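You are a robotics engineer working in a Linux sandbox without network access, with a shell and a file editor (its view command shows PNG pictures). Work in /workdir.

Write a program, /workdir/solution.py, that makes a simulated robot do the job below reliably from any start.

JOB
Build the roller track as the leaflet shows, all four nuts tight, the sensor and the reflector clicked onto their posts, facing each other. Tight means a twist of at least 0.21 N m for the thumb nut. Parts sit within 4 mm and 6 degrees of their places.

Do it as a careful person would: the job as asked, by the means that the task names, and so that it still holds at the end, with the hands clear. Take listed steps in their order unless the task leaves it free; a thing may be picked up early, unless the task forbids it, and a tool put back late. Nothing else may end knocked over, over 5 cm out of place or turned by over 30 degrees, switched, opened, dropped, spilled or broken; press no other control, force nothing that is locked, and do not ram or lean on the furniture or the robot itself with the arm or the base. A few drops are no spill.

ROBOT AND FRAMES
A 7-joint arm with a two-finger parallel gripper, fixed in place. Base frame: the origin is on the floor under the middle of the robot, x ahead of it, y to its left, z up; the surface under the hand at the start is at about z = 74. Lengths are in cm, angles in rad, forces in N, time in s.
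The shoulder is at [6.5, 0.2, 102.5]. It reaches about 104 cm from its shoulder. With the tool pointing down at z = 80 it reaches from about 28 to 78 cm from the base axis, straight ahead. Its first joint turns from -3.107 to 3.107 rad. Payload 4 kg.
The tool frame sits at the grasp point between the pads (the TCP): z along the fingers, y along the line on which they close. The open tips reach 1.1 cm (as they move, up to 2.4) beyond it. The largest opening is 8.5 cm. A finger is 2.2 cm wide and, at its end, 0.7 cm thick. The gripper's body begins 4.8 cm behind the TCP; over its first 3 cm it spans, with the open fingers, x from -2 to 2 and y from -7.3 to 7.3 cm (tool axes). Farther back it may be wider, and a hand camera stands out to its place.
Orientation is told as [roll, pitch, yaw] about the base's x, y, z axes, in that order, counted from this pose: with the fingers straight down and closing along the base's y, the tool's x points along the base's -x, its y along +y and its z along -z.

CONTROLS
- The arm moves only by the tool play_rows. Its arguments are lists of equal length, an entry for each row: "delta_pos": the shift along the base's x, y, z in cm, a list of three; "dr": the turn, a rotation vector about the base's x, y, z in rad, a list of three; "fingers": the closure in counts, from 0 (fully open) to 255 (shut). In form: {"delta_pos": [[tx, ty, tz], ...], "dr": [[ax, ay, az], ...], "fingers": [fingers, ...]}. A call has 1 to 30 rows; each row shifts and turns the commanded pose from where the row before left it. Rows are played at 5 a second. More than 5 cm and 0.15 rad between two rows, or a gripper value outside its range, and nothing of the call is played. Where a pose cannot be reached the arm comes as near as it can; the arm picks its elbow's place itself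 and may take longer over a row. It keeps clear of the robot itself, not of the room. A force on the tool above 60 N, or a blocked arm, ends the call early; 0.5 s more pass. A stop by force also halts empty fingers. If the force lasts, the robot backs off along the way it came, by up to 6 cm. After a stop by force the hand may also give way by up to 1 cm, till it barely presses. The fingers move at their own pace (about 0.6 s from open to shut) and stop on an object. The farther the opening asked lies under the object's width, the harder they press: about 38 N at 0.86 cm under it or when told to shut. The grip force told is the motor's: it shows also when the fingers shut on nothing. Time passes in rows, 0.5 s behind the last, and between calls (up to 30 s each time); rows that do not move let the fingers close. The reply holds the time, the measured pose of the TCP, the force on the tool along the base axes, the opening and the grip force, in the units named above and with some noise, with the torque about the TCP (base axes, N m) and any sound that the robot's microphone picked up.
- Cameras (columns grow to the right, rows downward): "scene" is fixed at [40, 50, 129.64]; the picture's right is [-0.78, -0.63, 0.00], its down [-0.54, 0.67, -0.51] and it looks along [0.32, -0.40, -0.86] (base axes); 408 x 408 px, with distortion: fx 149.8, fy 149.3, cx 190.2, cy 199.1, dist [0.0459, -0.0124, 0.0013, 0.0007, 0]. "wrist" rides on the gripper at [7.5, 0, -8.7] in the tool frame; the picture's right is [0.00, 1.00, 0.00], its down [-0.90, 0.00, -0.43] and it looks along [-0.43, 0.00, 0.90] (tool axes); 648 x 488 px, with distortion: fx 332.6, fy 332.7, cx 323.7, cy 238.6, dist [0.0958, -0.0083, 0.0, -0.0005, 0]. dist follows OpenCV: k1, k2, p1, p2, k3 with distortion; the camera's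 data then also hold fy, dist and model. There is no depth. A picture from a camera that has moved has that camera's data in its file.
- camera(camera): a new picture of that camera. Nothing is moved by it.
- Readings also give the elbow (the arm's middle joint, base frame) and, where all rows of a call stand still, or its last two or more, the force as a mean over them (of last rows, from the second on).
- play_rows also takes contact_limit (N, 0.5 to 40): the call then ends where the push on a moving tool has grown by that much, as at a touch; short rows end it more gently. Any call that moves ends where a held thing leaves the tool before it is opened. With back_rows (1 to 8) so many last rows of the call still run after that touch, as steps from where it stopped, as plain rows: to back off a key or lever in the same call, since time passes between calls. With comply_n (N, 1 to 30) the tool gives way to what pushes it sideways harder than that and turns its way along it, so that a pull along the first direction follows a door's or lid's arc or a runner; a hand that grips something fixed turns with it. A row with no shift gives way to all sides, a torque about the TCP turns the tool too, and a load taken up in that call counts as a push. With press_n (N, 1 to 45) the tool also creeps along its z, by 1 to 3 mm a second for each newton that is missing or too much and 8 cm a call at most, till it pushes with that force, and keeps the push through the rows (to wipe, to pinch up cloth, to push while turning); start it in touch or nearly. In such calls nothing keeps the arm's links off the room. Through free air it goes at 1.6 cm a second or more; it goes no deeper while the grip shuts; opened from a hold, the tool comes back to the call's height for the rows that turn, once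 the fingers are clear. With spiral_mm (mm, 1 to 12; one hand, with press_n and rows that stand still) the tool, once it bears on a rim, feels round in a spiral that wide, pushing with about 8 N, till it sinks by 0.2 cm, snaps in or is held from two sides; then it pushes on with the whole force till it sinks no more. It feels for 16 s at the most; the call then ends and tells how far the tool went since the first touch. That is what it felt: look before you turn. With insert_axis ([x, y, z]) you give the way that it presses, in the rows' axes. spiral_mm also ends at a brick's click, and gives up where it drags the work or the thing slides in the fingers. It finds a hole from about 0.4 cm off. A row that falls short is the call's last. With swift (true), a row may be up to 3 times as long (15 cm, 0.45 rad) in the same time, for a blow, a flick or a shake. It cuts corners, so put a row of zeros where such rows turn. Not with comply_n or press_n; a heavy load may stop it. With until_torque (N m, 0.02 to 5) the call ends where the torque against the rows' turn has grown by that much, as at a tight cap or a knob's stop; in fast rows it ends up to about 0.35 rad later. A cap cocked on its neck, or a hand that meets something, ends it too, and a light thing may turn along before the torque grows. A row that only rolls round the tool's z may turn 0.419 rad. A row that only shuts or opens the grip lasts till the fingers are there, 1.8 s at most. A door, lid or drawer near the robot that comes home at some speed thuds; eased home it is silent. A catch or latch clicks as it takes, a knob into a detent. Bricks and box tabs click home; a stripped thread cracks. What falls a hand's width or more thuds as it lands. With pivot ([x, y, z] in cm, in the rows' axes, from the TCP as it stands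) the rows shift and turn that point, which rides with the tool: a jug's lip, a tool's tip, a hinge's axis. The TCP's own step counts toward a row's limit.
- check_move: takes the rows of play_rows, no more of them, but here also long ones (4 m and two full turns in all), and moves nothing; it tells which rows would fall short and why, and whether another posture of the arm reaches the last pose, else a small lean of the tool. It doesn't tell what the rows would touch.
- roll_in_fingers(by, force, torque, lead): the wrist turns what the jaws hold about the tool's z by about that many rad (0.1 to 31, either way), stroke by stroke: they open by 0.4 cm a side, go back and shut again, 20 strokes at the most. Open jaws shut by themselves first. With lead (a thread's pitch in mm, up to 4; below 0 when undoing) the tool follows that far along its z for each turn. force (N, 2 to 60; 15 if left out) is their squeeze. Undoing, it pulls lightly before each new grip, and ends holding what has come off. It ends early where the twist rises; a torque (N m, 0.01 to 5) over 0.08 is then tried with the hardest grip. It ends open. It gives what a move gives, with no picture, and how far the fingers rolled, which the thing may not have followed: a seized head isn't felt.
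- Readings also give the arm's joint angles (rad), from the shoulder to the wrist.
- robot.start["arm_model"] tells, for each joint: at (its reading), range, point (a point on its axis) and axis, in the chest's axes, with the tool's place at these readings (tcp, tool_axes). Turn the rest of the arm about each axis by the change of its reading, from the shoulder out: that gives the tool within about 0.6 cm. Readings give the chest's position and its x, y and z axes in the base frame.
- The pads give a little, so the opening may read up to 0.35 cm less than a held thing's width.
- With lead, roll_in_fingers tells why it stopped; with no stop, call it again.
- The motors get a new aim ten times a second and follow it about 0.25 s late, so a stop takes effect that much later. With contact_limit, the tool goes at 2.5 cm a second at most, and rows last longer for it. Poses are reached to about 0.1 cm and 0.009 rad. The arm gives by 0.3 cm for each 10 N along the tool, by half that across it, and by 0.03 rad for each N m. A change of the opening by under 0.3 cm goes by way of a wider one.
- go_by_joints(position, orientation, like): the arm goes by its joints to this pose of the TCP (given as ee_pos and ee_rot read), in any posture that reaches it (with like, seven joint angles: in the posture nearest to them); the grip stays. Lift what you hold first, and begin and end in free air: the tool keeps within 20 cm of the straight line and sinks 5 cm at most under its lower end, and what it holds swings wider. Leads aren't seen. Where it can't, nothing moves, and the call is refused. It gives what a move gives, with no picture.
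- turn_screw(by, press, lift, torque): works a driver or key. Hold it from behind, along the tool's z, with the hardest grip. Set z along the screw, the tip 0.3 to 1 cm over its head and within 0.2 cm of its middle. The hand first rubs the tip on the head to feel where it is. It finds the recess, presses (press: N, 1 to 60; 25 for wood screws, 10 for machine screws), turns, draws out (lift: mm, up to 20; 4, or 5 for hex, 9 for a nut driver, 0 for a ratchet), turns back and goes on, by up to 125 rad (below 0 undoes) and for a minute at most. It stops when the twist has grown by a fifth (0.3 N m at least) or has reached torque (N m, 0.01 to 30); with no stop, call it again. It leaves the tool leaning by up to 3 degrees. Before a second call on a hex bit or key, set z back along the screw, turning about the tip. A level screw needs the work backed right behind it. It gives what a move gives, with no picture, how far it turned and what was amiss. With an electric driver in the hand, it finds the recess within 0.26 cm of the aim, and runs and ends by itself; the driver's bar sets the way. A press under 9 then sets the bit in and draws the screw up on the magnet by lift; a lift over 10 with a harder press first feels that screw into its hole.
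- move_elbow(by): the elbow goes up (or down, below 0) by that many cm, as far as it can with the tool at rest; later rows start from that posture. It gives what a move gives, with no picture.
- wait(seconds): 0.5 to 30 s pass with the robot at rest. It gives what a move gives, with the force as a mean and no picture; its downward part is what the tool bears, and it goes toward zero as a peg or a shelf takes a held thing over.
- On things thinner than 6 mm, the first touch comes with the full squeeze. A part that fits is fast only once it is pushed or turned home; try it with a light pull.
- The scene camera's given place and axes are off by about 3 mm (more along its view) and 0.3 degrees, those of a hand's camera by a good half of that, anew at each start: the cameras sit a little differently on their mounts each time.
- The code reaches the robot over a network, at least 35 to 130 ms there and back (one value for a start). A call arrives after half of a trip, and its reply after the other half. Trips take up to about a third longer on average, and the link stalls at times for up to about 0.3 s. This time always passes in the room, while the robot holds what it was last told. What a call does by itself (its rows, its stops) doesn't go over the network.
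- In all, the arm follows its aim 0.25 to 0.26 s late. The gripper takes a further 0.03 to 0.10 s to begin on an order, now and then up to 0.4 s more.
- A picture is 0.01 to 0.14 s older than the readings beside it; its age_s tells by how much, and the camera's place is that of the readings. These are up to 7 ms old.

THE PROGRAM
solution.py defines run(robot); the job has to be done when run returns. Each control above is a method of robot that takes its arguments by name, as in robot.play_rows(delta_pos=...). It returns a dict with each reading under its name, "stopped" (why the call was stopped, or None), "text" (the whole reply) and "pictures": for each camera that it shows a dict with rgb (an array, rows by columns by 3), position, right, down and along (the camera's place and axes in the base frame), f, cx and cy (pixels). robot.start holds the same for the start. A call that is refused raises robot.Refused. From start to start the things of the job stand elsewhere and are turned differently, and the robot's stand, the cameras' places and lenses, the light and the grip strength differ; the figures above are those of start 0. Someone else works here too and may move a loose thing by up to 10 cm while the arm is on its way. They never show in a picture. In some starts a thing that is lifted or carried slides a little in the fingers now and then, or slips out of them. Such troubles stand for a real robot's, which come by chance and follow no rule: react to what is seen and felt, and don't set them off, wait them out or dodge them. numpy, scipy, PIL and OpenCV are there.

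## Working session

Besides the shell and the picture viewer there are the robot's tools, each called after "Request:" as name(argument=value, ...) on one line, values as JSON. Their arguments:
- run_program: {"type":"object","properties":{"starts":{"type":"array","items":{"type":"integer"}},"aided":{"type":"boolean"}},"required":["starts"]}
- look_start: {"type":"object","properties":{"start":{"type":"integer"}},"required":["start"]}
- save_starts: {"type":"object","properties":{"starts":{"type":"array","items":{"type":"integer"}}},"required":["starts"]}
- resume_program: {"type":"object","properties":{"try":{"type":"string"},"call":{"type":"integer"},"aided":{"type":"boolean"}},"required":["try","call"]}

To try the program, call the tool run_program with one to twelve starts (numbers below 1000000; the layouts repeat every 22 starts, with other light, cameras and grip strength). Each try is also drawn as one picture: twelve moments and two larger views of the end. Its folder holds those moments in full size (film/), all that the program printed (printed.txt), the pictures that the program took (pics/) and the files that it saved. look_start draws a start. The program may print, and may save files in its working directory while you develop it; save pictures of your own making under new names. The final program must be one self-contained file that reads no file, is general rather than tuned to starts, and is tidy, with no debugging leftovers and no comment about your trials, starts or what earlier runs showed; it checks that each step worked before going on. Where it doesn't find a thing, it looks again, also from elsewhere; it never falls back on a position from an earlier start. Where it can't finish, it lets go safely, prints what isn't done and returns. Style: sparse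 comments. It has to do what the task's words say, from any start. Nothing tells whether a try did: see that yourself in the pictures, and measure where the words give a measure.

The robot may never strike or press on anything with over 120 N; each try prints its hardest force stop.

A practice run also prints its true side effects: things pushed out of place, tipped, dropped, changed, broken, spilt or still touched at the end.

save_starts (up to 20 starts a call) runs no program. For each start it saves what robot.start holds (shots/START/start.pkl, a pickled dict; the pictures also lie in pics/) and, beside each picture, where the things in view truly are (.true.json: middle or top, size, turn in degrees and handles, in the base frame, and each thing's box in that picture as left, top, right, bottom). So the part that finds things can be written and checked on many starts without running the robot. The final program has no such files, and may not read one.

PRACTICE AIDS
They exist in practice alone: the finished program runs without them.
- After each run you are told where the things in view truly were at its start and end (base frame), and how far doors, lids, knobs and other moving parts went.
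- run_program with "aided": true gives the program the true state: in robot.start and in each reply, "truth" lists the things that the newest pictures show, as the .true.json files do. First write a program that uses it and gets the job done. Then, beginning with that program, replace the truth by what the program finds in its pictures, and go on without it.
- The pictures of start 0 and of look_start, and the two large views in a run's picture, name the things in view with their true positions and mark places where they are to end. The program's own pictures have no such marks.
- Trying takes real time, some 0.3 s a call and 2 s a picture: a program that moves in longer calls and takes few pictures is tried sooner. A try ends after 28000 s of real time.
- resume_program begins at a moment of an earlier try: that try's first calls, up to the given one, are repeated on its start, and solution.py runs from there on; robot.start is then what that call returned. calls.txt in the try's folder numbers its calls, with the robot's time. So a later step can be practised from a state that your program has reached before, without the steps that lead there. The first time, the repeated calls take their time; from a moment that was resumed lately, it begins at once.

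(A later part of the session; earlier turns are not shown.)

```bash
cd /workdir && cat tools/tail.py tools/summ.py tools/lib.py tools/mk.py tools/ed.py; ls runs
```

```text
# ---- debug tail (development only)
import pickle, time, sys, traceback, os
_LOG = open('log.txt', 'w'); _state = {'t': 0, 'truth': None, 'n': 0, 'pics': []}
def _log(*a): print('%7.1f' % _state['t'], *a, file=_LOG, flush=True)
_r = lambda v, k=2: np.round(v, k).tolist()
class _Robot:
    def __init__(s, r): s._r = r; s.start = r.start; s.Refused = r.Refused; s.n = 0; _state['truth'] = r.start.get('truth')
    def __getattr__(s, name):
        f = getattr(s._r, name)
        def g(**k):
            s.n += 1
            try: o = f(**k)
            except s.Refused as e: _log('  REFUSED', name, e); raise
            _state['t'] = o.get('time', _state['t'])
            if name == 'camera':
                _state['truth'] = o.get('truth'); _state['data'] = o['pictures']['wrist']
            else:
                opts = {a: b for a, b in k.items() if a not in ('delta_pos', 'dr', 'fingers', 'position', 'orientation', 'like')}
                extra = {a: b for a, b in o.items() if a not in ('stopped', 'text', 'time', 'ee_pos', 'ee_rot', 'force', 'moment', 'grip_width', 'finger_force', 'joint angles', 'elbow', 'chest position', 'chest axes', 'pictures', 'truth', 'mean force') and not a.startswith(('stopped in', 'joints allow')) and 'joints allow' not in a}
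                d = _r(np.sum(k['delta_pos'], axis=0)) + [len(k['delta_pos'])] if 'delta_pos' in k else ''
                _log('   .%d' % s.n, name[:9], d, opts or '', o['ee_pos'], 'F', o['force'], 'Mz', o['moment'][2], 'w', o['grip_width'], 'j3/7', o['joint angles'][2], o['joint angles'][6], (o['stopped'] or '').replace('the force on the tool changed by as much as was asked; the commanded pose now lies on the row\'s line, as far along as the tool got', 'TOUCH')[:250], extra or '')
            return o
        return g
def _true(shape, place):
    T = [t for t in _state['truth'] or [] if t['name'] == {'frame': 'track frame'}.get(shape.name, shape.name)]
    if not T: return ''
    t = min(T, key=lambda t: norm(np.array(t['centre']) - place)); c = np.array(t['centre'], float)
    if shape is SENSOR: c = c + apply(turn(z=np.radians(t['yaw'])), np.array([0, -.33, 0]))
    if shape is FRAME: c[2] = 74
    return 'err %s yaw %s tilt %s' % (_r(place - c), t['yaw'], t['tilt'])
_fit = fit
def fit(shape, pose, pictures, spread, others=(), mount_spread=(0,) * 6):
    t = _fit(shape, pose, pictures, spread, others, mount_spread)
    who = sys._getframe(1).f_code.co_name
    if who not in ('refit', '<listcomp>'):
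        _log('  fit', who, shape.name, 'pic', [p.number for p in pictures], 'q %.2f' % t.quality, _r(t.place), 'moved', _r(apply(inv(pose), t.place)), _r(rotation_vector(inv(pose) @ t.pose), 3), _true(shape, t.place))
    if len(pictures) <= 5 and who not in ('refit', '<listcomp>'):
        pickle.dump(dict(who=who, shape=shape.name, pose=pose, found=t.pose, spread=spread, pics=[p.number for p in pictures], others=[(o.shape.name, o.pose) for o in others], mount=pictures[0].lens.mount, t=_state['t']), _FITS); _FITS.flush()
    return t
_FITS = open('fits.pkl', 'wb'); _PICS = open('pics.pkl', 'wb')
_look = Bench.look
def _look2(self):
    p = _look(self); p.number = _state['n']; _state['n'] += 1
    d = dict(_state['data']); d['rgb'] = cv2.imencode('.jpg', np.ascontiguousarray(d['rgb'][..., ::-1]), [cv2.IMWRITE_JPEG_QUALITY, 97, cv2.IMWRITE_JPEG_SAMPLING_FACTOR, cv2.IMWRITE_JPEG_SAMPLING_FACTOR_444])[1]
    pickle.dump(dict(data=d, width=self.arm.width, truth=_state['truth'], t=_state['t'], lens=dict(self.lens.__dict__), known=[(o.shape.name, o.pose) for o in self.others()]), _PICS); _PICS.flush()
    _log('  pic', p.number); return p
Bench.look = _look2
def _trace(cls, name, show):
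    f = getattr(cls, name)
    def g(self, *a, **k):
        try: o = f(self, *a, **k)
        except Mishap as e:
            if not hasattr(e, 'seen'): e.seen = 1; _log('!!', name, e)
            raise
        if show: _log('>', name, show(self, o, *a, **k))
        return o
    setattr(cls, name, g)
_th = lambda t: '%s q%.2f %s yaw %.0f %s' % (t.shape.name, t.quality, _r(t.place), np.degrees(heading(t.pose[:3, 0])), _true(t.shape, t.place))
_trace(Bench, 'survey', lambda s, o, *a: ''.join('\n          ' + _th(t) for t in s.stand + s.loose))
_trace(Bench, 'find_frame', lambda s, o: _th(s.frame) + str((_r(s.lens.mount[:3, 3]), _r(rotation_vector(s.lens.mount), 3))))
_trace(Bench, 'inspect', lambda s, o, *a: _th(o))
_trace(Bench, 'pick', lambda s, o, t, g: 'cost %.1f opening %.1f hold %s %s' % (g.cost, g.opening, _r(s.held.place), _r(polar(t.pose @ g.pick)[1:])))
_trace(Bench, 'put_down', lambda s, o, p: _r(p[:3, 3]))
_trace(Bench, 'travel', None)
for _n in ('lay_in', 'click_on', 'screw_on'): _trace(Job, _n, lambda s, o, g: '%s gap %s %s' % (o, s.held and round(s.gap(g), 2), s.arm.sounds))
_trace(Job, 'mount', lambda s, o, p: '======== ' + p.name)
_run = run
def run(robot):
    try: _run(_Robot(robot))
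    except Exception: _log(traceback.format_exc()); print(traceback.format_exc()[-700:])
import sys,re,glob,os
for d in sorted(sum((glob.glob('/workdir/runs/'+a) for a in sys.argv[1:] if a[0]!='-'),[])):
    L=open(d+'/log.txt').read().splitlines(); print('##',os.path.basename(d)); cur=[]
    for l in L:
        m=re.match(r'\s*([\d.]+)\s+fit (\S+) (.*?) pic .*? q ([\d.]+) (\[.*?\]) moved (\[.*?\]) (\[.*?\])(?: err (\[.*?\]))?',l)
        if m:
            t,who,sh,q,p,mv,rot,err=m.groups(); mv=max(map(abs,eval(mv)))
            cur.append({'pick':'p','gauge':'g','align':'a','check_frame':'f','<genexpr>':'f','seen_at':'s'}.get(who,who)+q[1:]+('(m%.1f)'%mv if mv>.3 else ''))
        elif '> inspect' in l: cur.append('i'+re.search(r' q([\d.]+)',l)[1][1:])
        elif '> pick' in l: cur.append('c'+re.search(r'cost ([\d.]+)',l)[1])
        elif 'spiral_mm' in l:
            w=re.search(r"first touch': (\[.*?\])",l); cur.append('SP'+(w[1].replace(' ','') if w else '')+('' if 'it sank' in l else '?')+('snap' if 'snap' in l else ''))
        elif 'roll_in_f' in l: cur.append('R%.0f'%float(re.search(r"rolled': ([-\d.]+)",l)[1])+('T' if 'twist' in l else '')+('!'+l[l.find('j3/7')+20:][:70] if re.search('nothing|crack',l) else ''))
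        elif 'until_torque' in l: cur.append('UT' if 'torque grew' in l else 'ut?')
        elif re.search('> (lay_in|click_on|screw_on)',l): cur.append(' '.join(l.split()[3:]).replace('gap ','').replace('None','').replace('True','ok').replace('snap','').strip())
        elif '> put_down' in l: cur.append('PUT')
        elif '> survey' in l: cur.append('SURVEY')
        elif '!!' in l or 'REFUSED' in l or 'Error' in l: cur.append('\n    '+l.strip()[:110]+'\n     ')
        elif '========' in l:
            s=' '.join(cur)
            if '-q' not in sys.argv or re.search(r'!|PUT|False|ut\?|Error',s): print('%5s %-9s'%(l.split()[0].split('.')[0],l.split('======== ')[1]),s)
            cur=[]
        if 'heard' in l and 'snap' not in l: cur.append('HEARD '+re.search(r"heard': '(.*?)'",l)[1])
    if cur: print('  rest',' '.join(cur))
import sys,glob,types,os
sys.path.insert(0,'/workdir/tools')
from data import *; from mont import mont
exec(compile(''.join(open(f).read() for f in sorted(glob.glob('/workdir/src/*.py'))),'/workdir/view/all.py','exec'))
open('/workdir/view/all.py','w').write(''.join(open(f).read() for f in sorted(glob.glob('/workdir/src/*.py'))))
import time,json,pickle
def toolof(st):
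    T=shift(*st['ee_pos']); T[:3,:3]=Rotation.from_euler('xyz',st['ee_rot']).as_matrix()@np.diag([-1.,1,-1]); return T
def pic(s,lens):
    if lens.on_tool is None: lens.on_tool=inv(toolof(s['state']))@camera_pose(s['pictures']['wrist'])
    p=Picture(s['pictures']['wrist'],lens,s['state']['grip_width']); p.raw=s['pictures']['wrist']['rgb']; p.tag=s.get('tag'); p.truth=s.get('truth'); return p
SH_={s.name:s for s in (STEEL,BRAKE,STOP,RAIL,NUT,SENSOR,REFLECTOR)}; SH_['track frame']=FRAME
def tthing(t):
    n=t['name']; T=shift(*t['centre'])@turn(z=np.radians(t['yaw']))
    if n=='track frame': T[2,3]=74
    if n=='end stop': T=T@turn(z=pi/2)
    if n=='light sensor': T=T@shift(y=-.33)
    return Thing(SH_[n],T)
def draw(p,things,s=1,crop=None,mask=False):
    im=cv2.resize(np.uint8(getattr(p,'raw',p.rgb))[...,::-1],None,fx=s,fy=s,interpolation=cv2.INTER_CUBIC); U=[]
    if mask:
        for c in cv2.findContours(np.uint8(p.free),cv2.RETR_LIST,cv2.CHAIN_APPROX_NONE)[0]: cv2.polylines(im,[np.int32(c*s)],True,(255,0,255))
    for t in things:
        e=p.edge_samples(t.shape,t.pose,[o for o in things if o is not t]); px,rim=e.pixels,e.rim; U.append(px)
        for a,r in zip(px,rim): cv2.circle(im,tuple(int(v) for v in((a+.5)*s-.5).round()),int(s>1.5),(0,255,0) if r else (0,0,255),-1)
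    if crop and len(U[0]):
        a=np.maximum((U[0].min(0)-crop)*s,0).astype(int); b=((U[0].max(0)+crop)*s).astype(int); im=im[a[1]:b[1],a[0]:b[0]]
    return im
import sys,glob
s=''.join(open(f).read() for f in sorted(glob.glob('/workdir/src/*.py')))
if 'clean' not in sys.argv: s+=open('/workdir/tools/tail.py').read()
for a in sys.argv[1:]:
    if a.endswith('.py'): s+=open(a).read()
compile(s,'solution.py','exec'); open('/workdir/solution.py','w').write(s); print(len(s.splitlines()),'lines')
def sub(f,a,b,n=1):
    f='/workdir/'+f; s=open(f).read(); assert a in s,(f,a); assert n==0 or s.count(a)==1,('many',f,a); open(f,'w').write(s.replace(a,b))
def cut(f,a,b,new):
    "replace from a up to (not including) b"
    f='/workdir/'+f; s=open(f).read(); i=s.index(a); j=s.index(b,i+1) if b else len(s); open(f,'w').write(s[:i]+new+s[j:])
002_start1
004_start0
005_start0
006_start0
006_start22
007_start1
007_start10
007_start13
007_start3
007_start5
007_start6
007_start8
007_start9
008_start0
009_start0
009_start22
010_start0
011_start0
011_start1
011_start10
011_start2
011_start3
011_start4
011_start5
011_start6
011_start7
011_start8
011_start9
012_start0
012_start1
012_start11
012_start12
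012_start2
012_start3
012_start4
012_start5
012_start6
012_start9
013_start1
014_start1
014_start5
015_start0
015_start13
015_start14
015_start19
015_start2
015_start21
015_start3
015_start4
015_start6
015_start7
015_start8
015_start9
016_start21
```

```bash
cd /workdir && cat tools/t_survey.py tools/t_ff.py tools/t_plan.py tools/runlib.py tools/t_top.py tools/t_gauge.py tools/probe_nut.py tools/crops.py tools/data.py; ls runs/015_start0 runs/015_start0/pics | head -40
```

```text
# re-runs the first survey of recorded runs; prints qualities of true (by shape) and false finds
from runlib import *
from multiprocessing import Pool
def first_survey(R):
    k=[f for f in R.F if f['who']=='find_frame'][-1]['pics'][-1]+1
    P=R.pics(list(range(k,k+8))); T={}
    for p in P:
        for t in p.truth:
            if t['name'] in SH_: T[(t['name'],round(t['centre'][0]),round(t['centre'][1]))]=tthing(t)
    return P,list(T.values()),R.pic(k+8).known[:2]
def one(name):
    R=Run(name)
    if not any(f['who']=='find_frame' for f in R.F): return name
    P,T,known=first_survey(R); known=[t for t in known if t.shape in(FRAME,STAND)]; out=''; t0=time.time()
    for sh,c in((RAIL,2),(STOP,1),(STEEL,5),(BRAKE,1),(SENSOR,1),(REFLECTOR,1),(NUT,4)):
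        if len(sys.argv)>2 and sh.name.split()[-1][:3] not in sys.argv[2]:
            known+=[t for t in T if t.shape is sh]; continue
        f=detect(sh,c+2,P,known,74,known[0].place,70); tr=[];fa=[]
        for t in f:
            u=min((u for u in T if u.shape is sh),key=lambda u:norm(u.place-t.place)); d=norm(u.place-t.place)
            if d<1.5: tr.append('%.0f%s'%(100*t.quality,'(%.1f)'%d if d>.3 else '')); known.append(t)
            else: fa.append('%.0f@%.0f,%.0f'%(100*t.quality,*t.place[:2]))
        out+=' %s %s%s%s'%(sh.name.split()[0 if sh in ROLLERS else -1][:3].upper(),' '.join(tr),' MISS' if len(tr)<c else '',' |'+' '.join(fa) if fa else '')
    return '%s %.0fs%s'%(name.replace('_start','_'),time.time()-t0,out)
if __name__=='__main__':
    names=[os.path.basename(d) for a in sys.argv[1].split(',') for d in sorted(glob.glob('/workdir/runs/'+a))]
    with Pool(2) as p:
        for r in p.imap(one,names): print(r,flush=True)
from runlib import *
ims=[]
for s,ns in ((0,(0,1,2,3)),(9,(0,1,2)),(3,(0,1)),(13,(0,)),(4,(0,)),(6,(0,))):
    R=Run(f'015_start{s}')
    for n in ns:
        p=R.pic(n); c=list(itertools.islice(candidates(FRAME,[p],[],74,p.tool[:3,3],50),3))
        f=[refit(FRAME,x,[p],[],2) for x in c]
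        print(s,n,[(t.place.round(1).tolist(),round(t.quality,2)) for t in f],[t['centre'] for t in p.truth if t['name']=='track frame'],np.round(p.lens.bench_hue,2))
        ims.append(label(draw(p,f[:1],.6),f'{s} {n}'))
sheet(ims,4)
from lib import *
from base1 import ik
def layout(s):
    t=[json.load(open(f'shots/{s}/pics/000_{c}.true.json'))['things'] for c in('scene','wrist')]
    return [tthing(x) for x in max(t,key=len) if x['name'] in SH_]
def goals(F):
    P=F.pose; q=turn(z=pi/2)
    G=[(BRAKE if k==4 else STEEL,P@shift(x,0,4.75)@q) for k,x in enumerate(SLOTS)]+[(STOP,P@shift(STOP_SLOT,0,5.7)@q)]
    G+=[(RAIL,P@shift(-1.4,y,6.45)) for y in(9,-9)]+[(NUT,P@shift(x,y,8.42)) for y in(9,-9) for x in STUDS]
    return G+[(REFLECTOR,P@shift(.6,-12.4,8.9)),(SENSOR,P@shift(.6,12.4,8.9))]
if __name__=='__main__':
  p=from_polar(.3,60,90,.3,-.2,2.); print(polar(p).round(2),joints(p[None]).round(2),ik(p[:3,3],p[:3,:3])[0].round(2))
  for n in eval(sys.argv[1]):
    T=layout(n); F=[t for t in T if t.shape is FRAME][0]; loose=[t for t in T if t is not F]; built=[F]; o=''; t0=time.time()
    for sh,g in goals(F):
        res=[]
        for t in loose:
            if t.shape is sh:
                R=Relief(built+[u for u in loose if u is not t],74); G=grasps(t,True,R); b=best_transfer(G,alike(sh,g),R)
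                res.append((b[0] if b else 99,t,b,R))
        if not res: o+=' --'; built.append(Thing(sh,g)); continue
        c,t,b,R=min(res,key=lambda r:r[0])
        if b: o+=' %s%.1f'%(sh.name.split()[-1][:2],c)
        else:
            G=grasps(t,False,R); o+=' [%s r%.0f %s]'%(sh.name.split()[-1][:3],polar(t.pose)[1],'%.1f'%G[0].cost if G else 'NONE')
        loose.remove(t); built.append(Thing(sh,g))
    print(n,'%.0fs'%(time.time()-t0),o,flush=True)
from lib import *
SHN={s.name:s for s in (STEEL,BRAKE,STOP,RAIL,NUT,SENSOR,REFLECTOR,FRAME,STAND,LEAFLET,SNAG)}
def stream(f):
    out=[]
    with open(f,'rb') as h:
        while True:
            try: out.append(pickle.load(h))
            except Exception: return out
class Run:
    def __init__(s,name):
        s.dir=glob.glob(f'/workdir/runs/{name}')[0]; s.P=stream(s.dir+'/pics.pkl'); s.F=stream(s.dir+'/fits.pkl')
    def pic(s,n,lens=None):
        r=s.P[n]; d=dict(r['data']); d['rgb']=cv2.imdecode(d['rgb'],1)[...,::-1]
        if lens is None: lens=Lens(None); lens.__dict__.update(r['lens'])
        p=Picture(d,lens,r['width']); p.raw=d['rgb']; p.truth=r['truth']; p.number=n; p.known=s.things(r['known']); p.t=r['t']; return p
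    def pics(s,ns):
        lens=Lens(None); lens.__dict__.update(s.P[ns[-1]]['lens']); return [s.pic(n,lens) for n in ns]
    def things(s,l): return [Thing(SHN[a],b) for a,b in l]
def label(im,t):
    im=np.ascontiguousarray(im); cv2.putText(im,str(t),(4,16),0,.5,(0,0,0),3); cv2.putText(im,str(t),(4,16),0,.5,(0,255,255),1); return im
def sheet(ims,cols,name='view/v.png'):
    h=max(i.shape[0] for i in ims); w=max(i.shape[1] for i in ims); rows=-(-len(ims)//cols); o=np.zeros((rows*h,cols*w,3),np.uint8)
    for k,i in enumerate(ims): o[k//cols*h:k//cols*h+i.shape[0],k%cols*w:k%cols*w+i.shape[1]]=i
    cv2.imwrite('/workdir/'+name,o)
if __name__=='__main__':
    # runlib.py RUN "[pic numbers]" [scale] [cols] : pictures with the last fit made on each
    R=Run(sys.argv[1]); ims=[]; s=float(sys.argv[3]) if len(sys.argv)>3 else 1
    for n in eval(sys.argv[2]):
        p=R.pic(n); F=[f for f in R.F if n in f['pics']]
        T=[Thing(SHN[f['shape']],f['found']) for f in F] if 'raw' not in sys.argv else []
        if 'known' in sys.argv: T=[t for t in p.known if t.shape is not STAND]
        ims.append(label(draw(p,T,s),f"{n} t{p.t:.0f} "+' '.join(f['who'] for f in F)))
    sheet(ims,int(sys.argv[4]) if len(sys.argv)>4 and sys.argv[4].isdigit() else 2)
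# t_top.py RUN cx cy half z : orthographic top view from the survey pictures (each separately for the best 2)
from runlib import *
from t_survey import first_survey
ims=[]
for spec in sys.argv[1:]:
    name,cx,cy,h,z=spec.split(','); cx,cy,h,z=map(float,(cx,cy,h,z))
    R=Run(name); P,T,K=first_survey(R); l=np.arange(-h,h,.06)
    g=np.stack(np.broadcast_arrays(cx-l[:,None],cy-l,z),axis=2)
    p=min(P,key=lambda p:norm(p.pose[:2,3]-(cx,cy))+60*(1-p.at(p.free,p.project(g[::20,::20])).mean()))
    im=cv2.remap(np.ascontiguousarray(p.raw[...,::-1]),np.float32(p.project(g)),None,cv2.INTER_CUBIC)
    for v in range(-100,100,5):
        a=int((cx-v+h)/.06); b=int((cy-v+h)/.06)
        cv2.line(im,(0,a),(12,a),(255,0,255)); cv2.putText(im,str(v),(14,a+4),0,.4,(255,0,255)); cv2.line(im,(b,0),(b,12),(255,0,255)); cv2.putText(im,str(v),(b-10,24),0,.4,(255,0,255))
    ims.append(im)
sheet(ims,3)
# re-fits recorded gauge / pick pictures; errors against the truth in tool axes
from runlib import *
from multiprocessing import Pool
def one(name):
    R=Run(name); out=[]
    for f in R.F:
        if f['who']!=sys.argv[2]: continue
        p=R.pic(f['pics'][0]); sh=SHN[f['shape']]; T=[tthing(t) for t in p.truth if t['name']==sh.name]
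        if not T: continue
        t=min(T,key=lambda t:norm(t.place-f['pose'][:3,3])); n=fit(sh,f['pose'],[p],f['spread'],R.things(f['others']))
        e=lambda P:p.tool[:3,:3].T@(P[:3,3]-t.place)
        out.append((sh.name,name,p.number,e(f['pose']),e(f['found']),e(n.pose),n.quality))
    return out
if __name__=='__main__':
    names=[os.path.basename(d) for a in sys.argv[1].split(',') for d in sorted(glob.glob('/workdir/runs/'+a))]
    with Pool(2) as p: A=sum(p.map(one,names),[])
    np.set_printoptions(precision=2,suppress=True,linewidth=200)
    for s in sorted({a[0] for a in A}):
        B=[a for a in A if a[0]==s]; q=np.array([a[6] for a in B])
        print(s,len(B),'q',np.percentile(q,[0,10,50]),*['%s %s sd %s'%(w,np.median([a[k] for a in B],axis=0),1.48*np.median(abs(np.array([a[k] for a in B])-np.median([a[k] for a in B],axis=0)),axis=0)) for w,k in(('prior',3),('new',5))])
        for a in B:
            if abs(a[5]).max()>float(sys.argv[3]) or abs(a[3]).max()>float(sys.argv[3]): print('    ',a[1][4:],a[2],'prior',a[3],'new',a[5],'q%.2f'%a[6])
def run(robot):
    arm = Arm(robot); arm.fingers = finger_counts(4.1)
    def yaw():
        T = [t for t in robot.camera(camera='wrist')['truth'] if t['name'] == 'thumb nut']
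        t = min(T, key=lambda t: norm(np.array(t['centre']) - arm.tool[:3, 3])); return t['yaw'], t['centre'][2]
    print('start', yaw())
    for limit in (0.25, 0.3, 0.4, 0.5, 0.7, 1.0, 1.5, 1.5):
        arm.open_to(0); out = [(arm.reply['moment'][2], arm.width)]; j = arm.reply['joint angles'][6]; y0 = yaw()
        for k in range(24):
            arm.note(robot.play_rows(delta_pos=[[0, 0, 0]], dr=[[0, 0, -0.006 if k < 8 else -0.015]], fingers=[255]))
            out.append(arm.reply['moment'][2])
            if arm.reply.get('heard'): out.append(arm.reply['heard'])
            if arm.reply['moment'][2] > limit: break
        print(limit, y0, out, 'w', arm.width, 'turned deg %.1f' % np.degrees(j - arm.reply['joint angles'][6]), yaw())
        arm.open_to(4.1); arm.move(arm.tool @ turn(z=-0.33), 2)
# crops.py RUN "[pics]" scale cols [margin] : crop around first fit of each picture
from runlib import *
ims=[]
for spec in sys.argv[1].split(';'):
    name,ns=spec.split(':'); R=Run(name)
    for n in eval('['+ns+']'):
        p=R.pic(n); F=[f for f in R.F if n in f['pics']]; f=F[-1] if F[0]['shape']=='frame' else F[0]
        ims.append(label(draw(p,[Thing(SHN[f['shape']],f['found'])]+R.things(f['others'])[:0],float(sys.argv[2]),crop=int(sys.argv[4]) if len(sys.argv)>4 else 20),f"{name[-7:]} {n} {f['who']}"))
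sheet(ims,int(sys.argv[3]))
import pickle,glob,os
def survey(n):
    for d in ('011','012','013','014'):
        f=f'/workdir/runs/{d}_start{n}/shots.pkl'
        if os.path.exists(f): return pickle.load(open(f,'rb'))
runs/015_start0:
calls.txt
film
film.png
fits.pkl
log.txt
pics
pics.pkl
printed.txt
solution.py

runs/015_start0/pics:
000_scene.json
000_scene.png
000_wrist.json
000_wrist.png
004_wrist.json
004_wrist.png
007_wrist.json
007_wrist.png
010_wrist.json
010_wrist.png
013_wrist.json
013_wrist.png
017_wrist.json
017_wrist.png
021_wrist.json
021_wrist.png
025_wrist.json
025_wrist.png
028_wrist.json
028_wrist.png
031_wrist.json
031_wrist.png
034_wrist.json
034_wrist.png
037_wrist.json
037_wrist.png
041_wrist.json
041_wrist.png
```

View /workdir/start0/pics/000_scene.png

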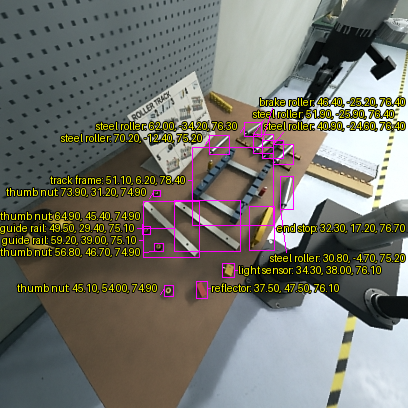

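```bash
cd /workdir && python tools/summ.py "015*" -q | cut -c1-330 | head -150
```

```text
## 015_start0
  rest 
    138.6 !! find_frame the frame was not found
     
## 015_start13
  151 roller 1  find_frame.66 SURVEY i.82 p.72 c0.4 g.75(m0.4) a.39 SP[0.12,0.01,-0.72] False 0.95 g.78 a.36 ok 0.11 f.50 f.50 s.69
  365 roller 6  i.45 p.36 c8.8 g.46 PUT i.45 p.29 c0.3 g.52(m0.4) a.53 ok 0.06 f.62 f.61 s.51
  rest i.97 
    410.6 !! mount no way was found to grip the guide rail
      i.98 
    415.8 !! mount no way was found to grip the guide rail
      i.97 
    421.0 !! mount no way was found to grip the guide rail
      i.97 
    425.8 !! mount no way was found to grip the guide rail
      i.97 
    430.9 !! mount no way was found to grip the guide rail
     
## 015_start14
  245 roller 4  i.56 p.34 
    214.9 !! pick the fingers missed the steel roller
      i.64 p.42 c1.8 g.78 a.59 ok 0.01 f.61 f.61 s.53
  rest 
    289.6 !! inspect the steel roller has been moved
      
    300.5 !! inspect the steel roller has been moved
      
    309.6 !! inspect the steel roller has been moved
      
    317.9 !! inspect the steel roller has been moved
      i.39 p.36 
    338.4 !! pick the fingers missed the steel roller
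     
## 015_start19
  294 roller 4  i.54 p.29 c4.3 g.43(m1.1) PUT i.46 p.29 c0.5 g.74 a.52 ok 0.04 f.61 f.61 s.67
  431 roller 6  i.57 p.15(m0.3) 
    335.0 !! pick the steel roller is not where it was
      
    341.7 !! inspect the steel roller has been moved
      i.54 p.28 
    359.5 !! pick something is in the way of the fingers at the steel roller
      i.58 p.27 c7.0 g.34(m0.6) PUT i.44 p.26 c0.3 g.57 a.63 ok 0.04 f.65 f.64 s.55
  542 rail 2    i.97 p.95 c3.7 g.91 a.54 SP[-0.05,-0.28,-0.76] False 2.64 g.90 a.51 ok 0.06 f.36 f.36 s.86
 1459 nut 4     i.85 p.74 c3.0 g.66 PUT i.75 p.70 c0.0 g.72 a.41 SP[-0.04,0.01,0.0] R15 R14 R9T UT ok f.53 f.52 s.79
 1547 sensor    i.73 p.66 c1.1 g.55 a.54 SP[0.16,-0.07,-1.19]snap HEARD pop False 0.73 pop g.55 a.53 SP[0.13,-0.05,-1.19]snap ok -0.01 f.33 f.33 s.69
## 015_start2
  143 roller 1  find_frame.67 SURVEY i.77 p.04 
    113.1 !! pick the steel roller is not where it was
      i.69 p.39 c0.4 g.77 a.55 ok 0.01 f.55 f.55 s.66
  254 roller 4  
    222.4 !! inspect the steel roller has been moved
      i.65 p.45 c0.7 g.71 a.59 ok -0.07 f.61 f.61 s.43
  rest i.78 p.78 
    1164.3 !! pick the fingers missed the thumb nut
      i.80 p.90 
    1197.7 !! pick the fingers missed the thumb nut
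      i.73 p.75 
    1230.4 !! pick the fingers missed the thumb nut
      i.80 p.79 
    1260.5 !! pick the fingers missed the thumb nut
      i.81 p.80 
    1290.9 !! pick the fingers missed the thumb nut
     
## 015_start21
  917 nut 2     i.69 p.29 c0.0 g.65 a.48 SP[0.14,-0.33,-0.7] R15 R15 R9 R2T ut? ok f.54 f.52 s.87
 1163 nut 3     i.77 p.71 c2.4 g.65 PUT i.70 p.45 c0.0 g.66 a.28 SP[0.05,-0.21,-0.68] R15 R15 R9T UT ok f.29 f.33 s.81
 1407 nut 4     i.81 p.71 c4.2 g.66 PUT i.70 p.42 c0.0 g.71 a.36 SP[-0.17,-0.18,-0.7] R15 R14 R9T ut? ok f.50 f.50 s.74
 1515 sensor    i.71 p.69 c1.7 HEARD thud 
    1471.5 !! travel the light sensor slipped out of the fingers
      
    1479.5 !! inspect the light sensor has been moved
      i.70 p.68 c0.5 g.51 a.59 SP[0.17,-0.14,-1.21]snap ok -0.03 f.27 f.27 s.64
## 015_start3
  350 roller 6  i.52 p.49 c6.7 g.53 PUT i.52 p.38 c0.4 g.88(m0.3) a.59 ok 0.07 f.52 f.52 s.79
  429 rail 1    i.99 p.92 c1.6 g.83 a.29 SP[-0.06,-0.28,-1.14] False 2.33 g.84 a.34 SP[-0.18,0.01,-3.3] ok 0.0 f.46 f.46 s.86
 1163 nut 3     i.76 p.57 c1.5 g.56 PUT i.68 p.49 c0.0 g.59 a.45 SP[0.02,0.0,-0.01] R15 R15 R8T UT ok f.53 f.51 s.79
 1420 nut 4     i.87 p.74 c3.7 g.68 PUT i.71 p.66 c0.0 g.66 a.50 SP[0.02,0.01,-0.08]? R15 R15 R8T UT ok f.58 f.59 s.77
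 1487 reflector i.79 p.83 c0.9 g.98(m0.4) PUT i.81 p.69 c0.1 g.91 a.61 SP[0.05,0.01,-0.08]snap ok -0.01 f.41 f.41 s.88
 1537 sensor    i.46 p.41 c0.0 g.70 a.33 SP[-0.27,-0.01,-1.12] False 0.95 g.62(m0.5) a.37 SP[-0.04,-0.06,-0.08]snap ok 0.11 f.25 f.27(m0.7) s.55
## 015_start4
  301 roller 4  
    225.1 !! inspect the steel roller has been moved
      i.46 p.33 c8.7 g.68 PUT i.47 p.53 c0.4 g.79 a.53 SP[0.01,0.02,-0.66] False 0.89 g.73 a.50 SP[-0.08,-0.01,-0.69] False 0.84 g.65 a.49 ok -0.02 f.57 f.57 s.82
  rest 
    356.6 !! inspect the steel roller has been moved
      i.37 p.28 
    376.7 !! pick the fingers missed the steel roller
      
    384.2 !! inspect the steel roller has been moved
      
    394.7 !! inspect the steel roller has been moved
      
    403.3 !! inspect the steel roller has been moved
     
## 015_start6
  879 nut 2     i.68 p.63 c0.0 g.57 a.46 SP[-0.02,0.01,-0.02]? R15 R13 R10T ut? ok f.51 f.52 s.80
## 015_start7
  172 roller 1  find_frame.60 SURVEY i.63 p.39 
    111.8 !! pick the fingers missed the steel roller
      i.67 p.43 
    127.5 !! pick the fingers missed the steel roller
      i.64 p.40 
    141.6 !! pick the fingers missed the steel roller
      i.68 p.41 c0.8 g.74 a.49 ok 0.23 f.50 f.50 s.59
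  rest i.55 p.39 
    187.5 !! pick the fingers missed the steel roller
      i.58 p.37 
    202.4 !! pick the fingers missed the steel roller
      i.59 p.41 
    217.2 !! pick the fingers missed the steel roller
      i.57 p.39 
    231.8 !! pick the fingers missed the steel roller
      i.56 p.40 
    247.2 !! pick the fingers missed the steel roller
     
## 015_start8
  473 rail 2    i.89 p.84 c8.7 g.79 PUT i.94 p.94 c1.2 g.72 a.56 SP[-0.24,-0.25,-3.5] ok 0.14 f.35 f.34 s.91
 1151 nut 3     i.91 p.78 c3.0 g.68 PUT i.72 p.53 c0.0 g.71 a.29 SP[-0.06,-0.07,-0.69] R15 R13 R9T UT ok f.37 f.38 s.79
 1391 nut 4     i.83 p.72 c4.6 g.62(m0.3) PUT i.72 p.29 c0.0 g.66 a.38 SP[-0.18,-0.29,-0.71] R15 R14 R9T UT ok f.54 f.52 s.78
## 015_start9
  328 roller 4  i.50 p.37 c0.1 g.72 a.53 SP[0.06,-0.02,-0.7] False 0.85 g.69 a.36 SP[0.07,0.01,-0.6] False 0.84 g.59 a.37 SP[0.11,0.0,-0.56] False 0.83 g.63 a.37 ok -0.03 f.54 f.54 s.45
  372 roller 5  i.82 p.66 c0.5 g.52(m0.4) a.53 SP[-0.17,0.01,-0.49] False 0.44 g.74(m0.4) a.51 ok 0.0 f.64 f.64 s.54
  433 roller 6  i.47 p.27 
    387.0 !! pick something is in the way of the fingers at the steel roller
      i.45 p.25 c5.1 g.60(m0.6) a.52 SP[-0.16,0.11,-0.04] ok 0.17 f.55 f.55 s.32
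  500 end stop  i.89 p.83 c0.1 g.86 a.54 SP[-0.33,-0.02,-0.84] False 1.06 g.86 a.53 SP[-0.35,0.16,-0.75] False 1.03 g.85 a.52 SP[-0.26,-0.02,-0.81] False 1.04 g.81 a.52 ok -0.07 f.61 f.61 s.97
  642 rail 2    
    547.5 !! inspect the guide rail is not where it was
      SURVEY i.91 p.84 c1.2 g.84 a.60 SP[-0.1,0.01,-0.06]? ok 0.03 f.34 f.34 s.87
 1621 sensor    i.76 p.00 
    1575.1 !! pick the light sensor is not where it was
      
    1582.2 !! inspect the light sensor has been moved
      i.78 p.70 c0.1 g.48 a.58 SP[0.25,0.09,-1.19]snap ok -0.02 f.34 f.35 s.69
```

```bash
cd /workdir && grep -n "roll_in_f" -B9 -A6 runs/015_start3/log.txt | cut -c1-420 | head -60
```

```text
365-  498.8   pic 58
366-  498.8   fit gauge thumb nut pic [58] q 0.67 [53.99, -5.12, 85.54] moved [-0.08, -0.03, 0.09] [-0.013, 0.007, -0.0] err [-0.01, -0.02, 0.04] yaw -68.0 tilt 1
367-  498.8   fit align frame pic [58] q 0.40 [63.98, 5.68, 74.0] moved [-0.01, 0.02, 0.0] [0.0, 0.0, -0.0] err [-0.02, -0.02, 0.0] yaw 85.0 tilt 0
368-  499.9    .246 play_rows [0.12, 0.14, -1.44, 1]  [54.25, -4.9, 85.99] F [-0.3, -0.7, 0.4] Mz -0.01 w 2.8 j3/7 0.047 0.061  
369-  500.6    .247 play_rows [-0.16, -0.08, -0.05, 1]  [54.04, -4.95, 85.97] F [-0.6, 0.5, -0.3] Mz -0.02 w 2.8 j3/7 0.049 0.061  
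370-  502.2    .248 play_rows [0.05, -0.03, -1.33, 7] {'contact_limit': 3} [54.1, -4.95, 85.62] F [0.0, 0.0, 0.6] Mz -0.03 w 2.8 j3/7 0.045 0.068 stopped in row 4: TOUCH 
371-  506.2    .249 play_rows [0.0, 0.0, 0.0, 1] {'press_n': 6, 'spiral_mm': 3, 'insert_axis': [0, 0, -1]} [53.91, -4.94, 84.91] F [1.0, -0.3, -0.4] Mz -0.03 w 2.8 j3/7 0.044 0.072 stopped in row 1: it sank and bears again, or is held from two sides; the commanded pose is now the measured one {'the tool went since the first touch': [-0.18, 0.0, -0.69]}
372-  508.2    .250 play_rows [0.0, 0.0, 0.0, 1]  [53.89, -4.94, 84.9] F [-0.3, 0.6, 0.0] Mz 0.03 w 3.57 j3/7 0.044 0.072  
373-  509.0    .251 play_rows [0.14, -0.02, 0.0, 1]  [54.05, -5.01, 84.93] F [0.4, -0.5, 0.1] Mz -0.02 w 3.57 j3/7 0.044 0.072  
374:  571.0    .252 roll_in_f  {'by': 15, 'force': 15, 'torque': 0.3, 'lead': 1} [53.94, -4.9, 84.75] F [-0.2, -0.9, 0.7] Mz 0.07 w 4.17 j3/7 0.681 -1.939  {'fingers rolled': 14.992, 'strokes': 6}
375:  631.5    .253 roll_in_f  {'by': 15, 'force': 15, 'torque': 0.3, 'lead': 1} [53.95, -4.93, 84.54] F [-0.7, -0.6, -0.1] Mz 0.0 w 4.1 j3/7 0.981 -2.964  {'fingers rolled': 13.788, 'strokes': 5}
376:  684.5    .254 roll_in_f  {'by': 15, 'force': 15, 'torque': 0.3, 'lead': 1} [53.93, -4.9, 84.54] F [0.6, 0.1, -0.2] Mz -0.03 w 4.1 j3/7 0.634 -1.813 the twist at the wrist rose to the torque asked for {'fingers rolled': 8.762, 'strokes': 5}
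377-  685.5    .255 play_rows [0.0, 0.0, 0.0, 1]  [53.93, -4.9, 84.54] F [0.3, -0.2, 0.0] Mz -0.1 w 2.68 j3/7 0.634 -1.813  
378-  686.8    .256 play_rows [0.0, 0.0, 0.0, 13] {'until_torque': 0.25} [53.93, -4.9, 84.54] F [-0.5, 0.7, 0.4] Mz -0.09 w 2.68 j3/7 0.637 -1.824 stopped in row 4: the torque grew by the amount asked; the commanded pose is now the measured one 
379-  686.8 > screw_on True gap None 
380-  687.8    .257 play_rows [0.0, 0.0, 0.0, 1]  [53.94, -4.9, 84.54] F [0.9, -0.2, -0.4] Mz 0.01 w 3.59 j3/7 0.637 -1.824  
381-  689.4    .258 play_rows [0.0, 0.0, 4.0, 5]  [53.96, -4.9, 88.62] F [-0.9, 0.3, -0.1] Mz -0.02 w 3.59 j3/7 0.674 -1.864  
382-  691.8    .259 play_rows [-0.09, -0.01, 8.0, 7]  [53.79, -4.89, 96.7] F [0.1, -0.2, 0.7] Mz 0.0 w 8.52 j3/7 0.724 -1.934  
--
404-  717.8    .272 play_rows [-0.09, 0.03, -1.68, 1]  [55.76, 15.07, 85.99] F [0.8, 0.3, 0.2] Mz 0.0 w 2.8 j3/7 0.012 -0.11  
405-  718.9    .273 play_rows [0.02, -0.03, -1.28, 7] {'contact_limit': 3} [55.75, 15.14, 85.69] F [0.3, 0.1, 1.2] Mz -0.02 w 2.8 j3/7 0.012 -0.112 stopped in row 3: TOUCH 
406-  723.2    .274 play_rows [0.0, 0.0, 0.0, 1] {'press_n': 6, 'spiral_mm': 3, 'insert_axis': [0, 0, -1]} [55.57, 15.04, 85.02] F [1.0, -1.0, 0.3] Mz -0.01 w 2.78 j3/7 0.016 -0.119 stopped in row 1: it sank and bears again, or is held from two sides; the commanded pose is now the measured one {'the tool went since the first touch': [-0.16, -0.1, -0.68]}
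407-  724.2    .275 play_rows [0.0, 0.0, 0.0, 1]  [55.57, 15.04, 85.01] F [0.2, -0.1, 0.0] Mz 0.01 w 3.65 j3/7 0.016 -0.117  
408-  725.0    .276 play_rows [0.09, 0.01, 0.0, 1]  [55.74, 15.07, 84.99] F [-0.6, 0.6, 1.1] Mz 0.01 w 3.65 j3/7 0.016 -0.119  
409-  725.8    .277 play_rows [-0.08, -0.02, 0.02, 1]  [55.58, 15.02, 85.01] F [-0.3, 1.2, -0.3] Mz -0.01 w 3.65 j3/7 0.016 -0.119  
410-  726.6    .278 play_rows [0.05, 0.02, 0.0, 1]  [55.59, 15.03, 85.01] F [0.1, -0.5, -0.1] Mz -0.04 w 3.65 j3/7 0.016 -0.119  
411-  727.4    .279 play_rows [0.04, 0.01, 0.0, 1]  [55.59, 15.03, 85.0] F [-0.1, -0.1, 0.1] Mz -0.02 w 3.65 j3/7 0.016 -0.119  
412-  728.2    .280 play_rows [0.04, 0.01, 0.0, 1]  [55.72, 15.07, 84.99] F [-0.9, -0.5, -0.6] Mz -0.02 w 3.65 j3/7 0.016 -0.119  
413:  790.0    .281 roll_in_f  {'by': 15, 'force': 15, 'torque': 0.3, 'lead': 1} [55.54, 14.98, 84.8] F [-0.5, 0.1, 0.9] Mz -0.02 w 4.11 j3/7 0.625 -2.155  {'fingers rolled': 14.992, 'strokes': 6}
414:  849.2    .282 roll_in_f  {'by': 15, 'force': 15, 'torque': 0.3, 'lead': 1} [55.66, 15.1, 84.56] F [0.4, -0.6, -0.1] Mz 0.01 w 4.11 j3/7 0.84 -2.911  {'fingers rolled': 13.439, 'strokes': 5}
415:  910.4    .283 roll_in_f  {'by': 15, 'force': 15, 'torque': 0.3, 'lead': 1} [55.59, 15.01, 84.47] F [0.4, -0.7, 1.1] Mz 0.01 w 4.11 j3/7 0.042 -0.393 the twist at the wrist rose to the torque asked for {'fingers rolled': 9.425, 'strokes': 6}
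416-  911.4    .284 play_rows [0.0, 0.0, 0.0, 1]  [55.59, 15.01, 84.48] F [-0.4, -0.3, -1.0] Mz 0.14 w 2.74 j3/7 0.042 -0.393  
417-  912.5    .285 play_rows [0.0, 0.0, 0.0, 13] {'until_torque': 0.25} [55.59, 15.01, 84.48] F [-1.5, 0.2, 1.1] Mz -0.17 w 2.68 j3/7 0.044 -0.398 stopped in row 3: the torque grew by the amount asked; the commanded pose is now the measured one 
418-  912.5 > screw_on True gap None 
419-  913.5    .286 play_rows [0.0, 0.0, 0.0, 1]  [55.59, 15.01, 84.48] F [-0.3, 0.2, 0.0] Mz 0.0 w 3.6 j3/7 0.044 -0.398  
420-  915.1    .287 play_rows [0.0, 0.0, 4.0, 5]  [55.51, 15.0, 88.52] F [0.4, 0.4, 1.0] Mz 0.0 w 3.6 j3/7 0.045 -0.398  
421-  917.5    .288 play_rows [-0.2, 0.05, 8.0, 7]  [55.33, 15.05, 96.42] F [0.2, 0.4, 0.5] Mz 0.0 w 8.52 j3/7 0.047 -0.401  
--
463-  961.3    .316 play_rows [-0.01, 0.04, 0.05, 1]  [72.03, -6.4, 86.04] F [1.3, 1.0, 0.2] Mz 0.03 w 2.8 j3/7 0.01 0.024  
464-  962.1    .317 play_rows [-0.03, -0.03, -0.02, 1]  [71.98, -6.42, 85.97] F [-0.5, -0.7, -0.5] Mz 0.01 w 2.8 j3/7 0.01 0.024  
465-  963.4    .318 play_rows [-0.02, -0.03, -1.28, 7] {'contact_limit': 3} [71.94, -6.49, 85.67] F [-0.1, -0.7, -0.6] Mz 0.01 w 2.8 j3/7 0.01 0.026 stopped in row 4: TOUCH 
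466-  970.4    .319 play_rows [0.0, 0.0, 0.0, 1] {'press_n': 6, 'spiral_mm': 3, 'insert_axis': [0, 0, -1]} [72.05, -6.45, 84.99] F [1.0, -0.3, 1.6] Mz 0.03 w 2.8 j3/7 0.009 0.033 stopped in row 1: it sank and bears again, or is held from two sides; the commanded pose is now the measured one {'the tool went since the first touch': [0.02, 0.0, -0.01]}
467-  971.4    .320 play_rows [0.0, 0.0, 0.0, 1]  [72.04, -6.45, 84.97] F [0.5, 0.6, -0.5] Mz -0.02 w 3.58 j3/7 0.009 0.033  
468-  972.2    .321 play_rows [-0.1, 0.01, 0.0, 1]  [72.05, -6.45, 85.0] F [1.1, -0.6, -0.7] Mz -0.01 w 3.58 j3/7 0.009 0.033  
469-  973.0    .322 play_rows [-0.11, 0.01, -0.03, 1]  [71.84, -6.5, 84.97] F [0.7, 0.1, 0.2] Mz -0.01 w 3.58 j3/7 0.009 0.035  
470-  973.8    .323 play_rows [0.06, 0.04, 0.0, 1]  [71.88, -6.39, 84.96] F [-0.3, -0.8, 0.6] Mz 0.03 w 3.58 j3/7 0.009 0.033  
471-  974.6    .324 play_rows [0.03, -0.03, 0.01, 1]  [71.98, -6.43, 84.96] F [0.4, 0.1, -0.1] Mz -0.01 w 3.58 j3/7 0.009 0.033  
472: 1036.2    .325 roll_in_f  {'by': 15, 'force': 15, 'torque': 0.3, 'lead': 1} [72.05, -6.41, 84.66] F [-0.1, -0.5, 0.0] Mz 0.0 w 4.16 j3/7 0.476 -2.22  {'fingers rolled': 14.992, 'strokes': 6}
473: 1106.4    .326 roll_in_f  {'by': 15, 'force': 15, 'torque': 0.3, 'lead': 1} [72.11, -6.49, 84.41] F [0.0, -0.1, 0.2] Mz 0.0 w 4.16 j3/7 0.349 -1.571  {'fingers rolled': 14.992, 'strokes': 6}
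474: 1156.1    .327 roll_in_f  {'by': 15, 'force': 15, 'torque': 0.3, 'lead': 1} [71.98, -6.42, 84.29] F [0.4, -0.3, -0.2] Mz -0.01 w 4.13 j3/7 0.03 -0.168 the twist at the wrist rose to the torque asked for {'fingers rolled': 7.906, 'strokes': 5}
475- 1157.0    .328 play_rows [0.0, 0.0, 0.0, 1]  [71.98, -6.42, 84.3] F [-0.2, -0.3, 1.0] Mz -0.03 w 2.65 j3/7 0.03 -0.168  
476- 1158.2    .329 play_rows [0.0, 0.0, 0.0, 13] {'until_torque': 0.25} [71.98, -6.42, 84.3] F [0.2, 0.8, 0.5] Mz -0.06 w 2.65 j3/7 0.031 -0.173 stopped in row 3: the torque grew by the amount asked; the commanded pose is now the measured one 
477- 1158.2 > screw_on True gap None 
478- 1159.2    .330 play_rows [0.0, 0.0, 0.0, 1]  [71.98, -6.42, 84.31] F [-0.4, -0.6, -0.1] Mz -0.02 w 3.61 j3/7 0.031 -0.173  
479- 1160.7    .331 play_rows [0.0, 0.0, 4.0, 5]  [72.04, -6.36, 88.3] F [0.4, 0.2, 0.6] Mz -0.04 w 3.61 j3/7 0.033 -0.175  
480- 1163.2    .332 play_rows [-0.24, 0.05, 8.0, 7]  [71.84, -6.36, 96.29] F [-0.1, -0.6, -0.8] Mz 0.01 w 8.53 j3/7 0.037 -0.175  
--
520- 1205.0   fit gauge thumb nut pic [76] q 0.66 [73.73, 13.53, 85.56] moved [-0.12, -0.05, 0.04] [-0.006, 0.006, 0.0] err [-0.07, -0.07, -0.14] yaw -164.0 tilt 1
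521- 1205.0   fit align frame pic [76] q 0.50 [63.92, 5.68, 74.0] moved [-0.01, 0.07, 0.0] [0.0, 0.0, -0.003] err [0.02, -0.02, 0.0] yaw 85.0 tilt 0
522- 1206.3    .360 play_rows [-0.1, -0.07, -1.5, 1]  [73.68, 13.45, 85.87] F [0.3, -0.4, -0.3] Mz 0.0 w 2.78 j3/7 -0.035 -0.023  
```

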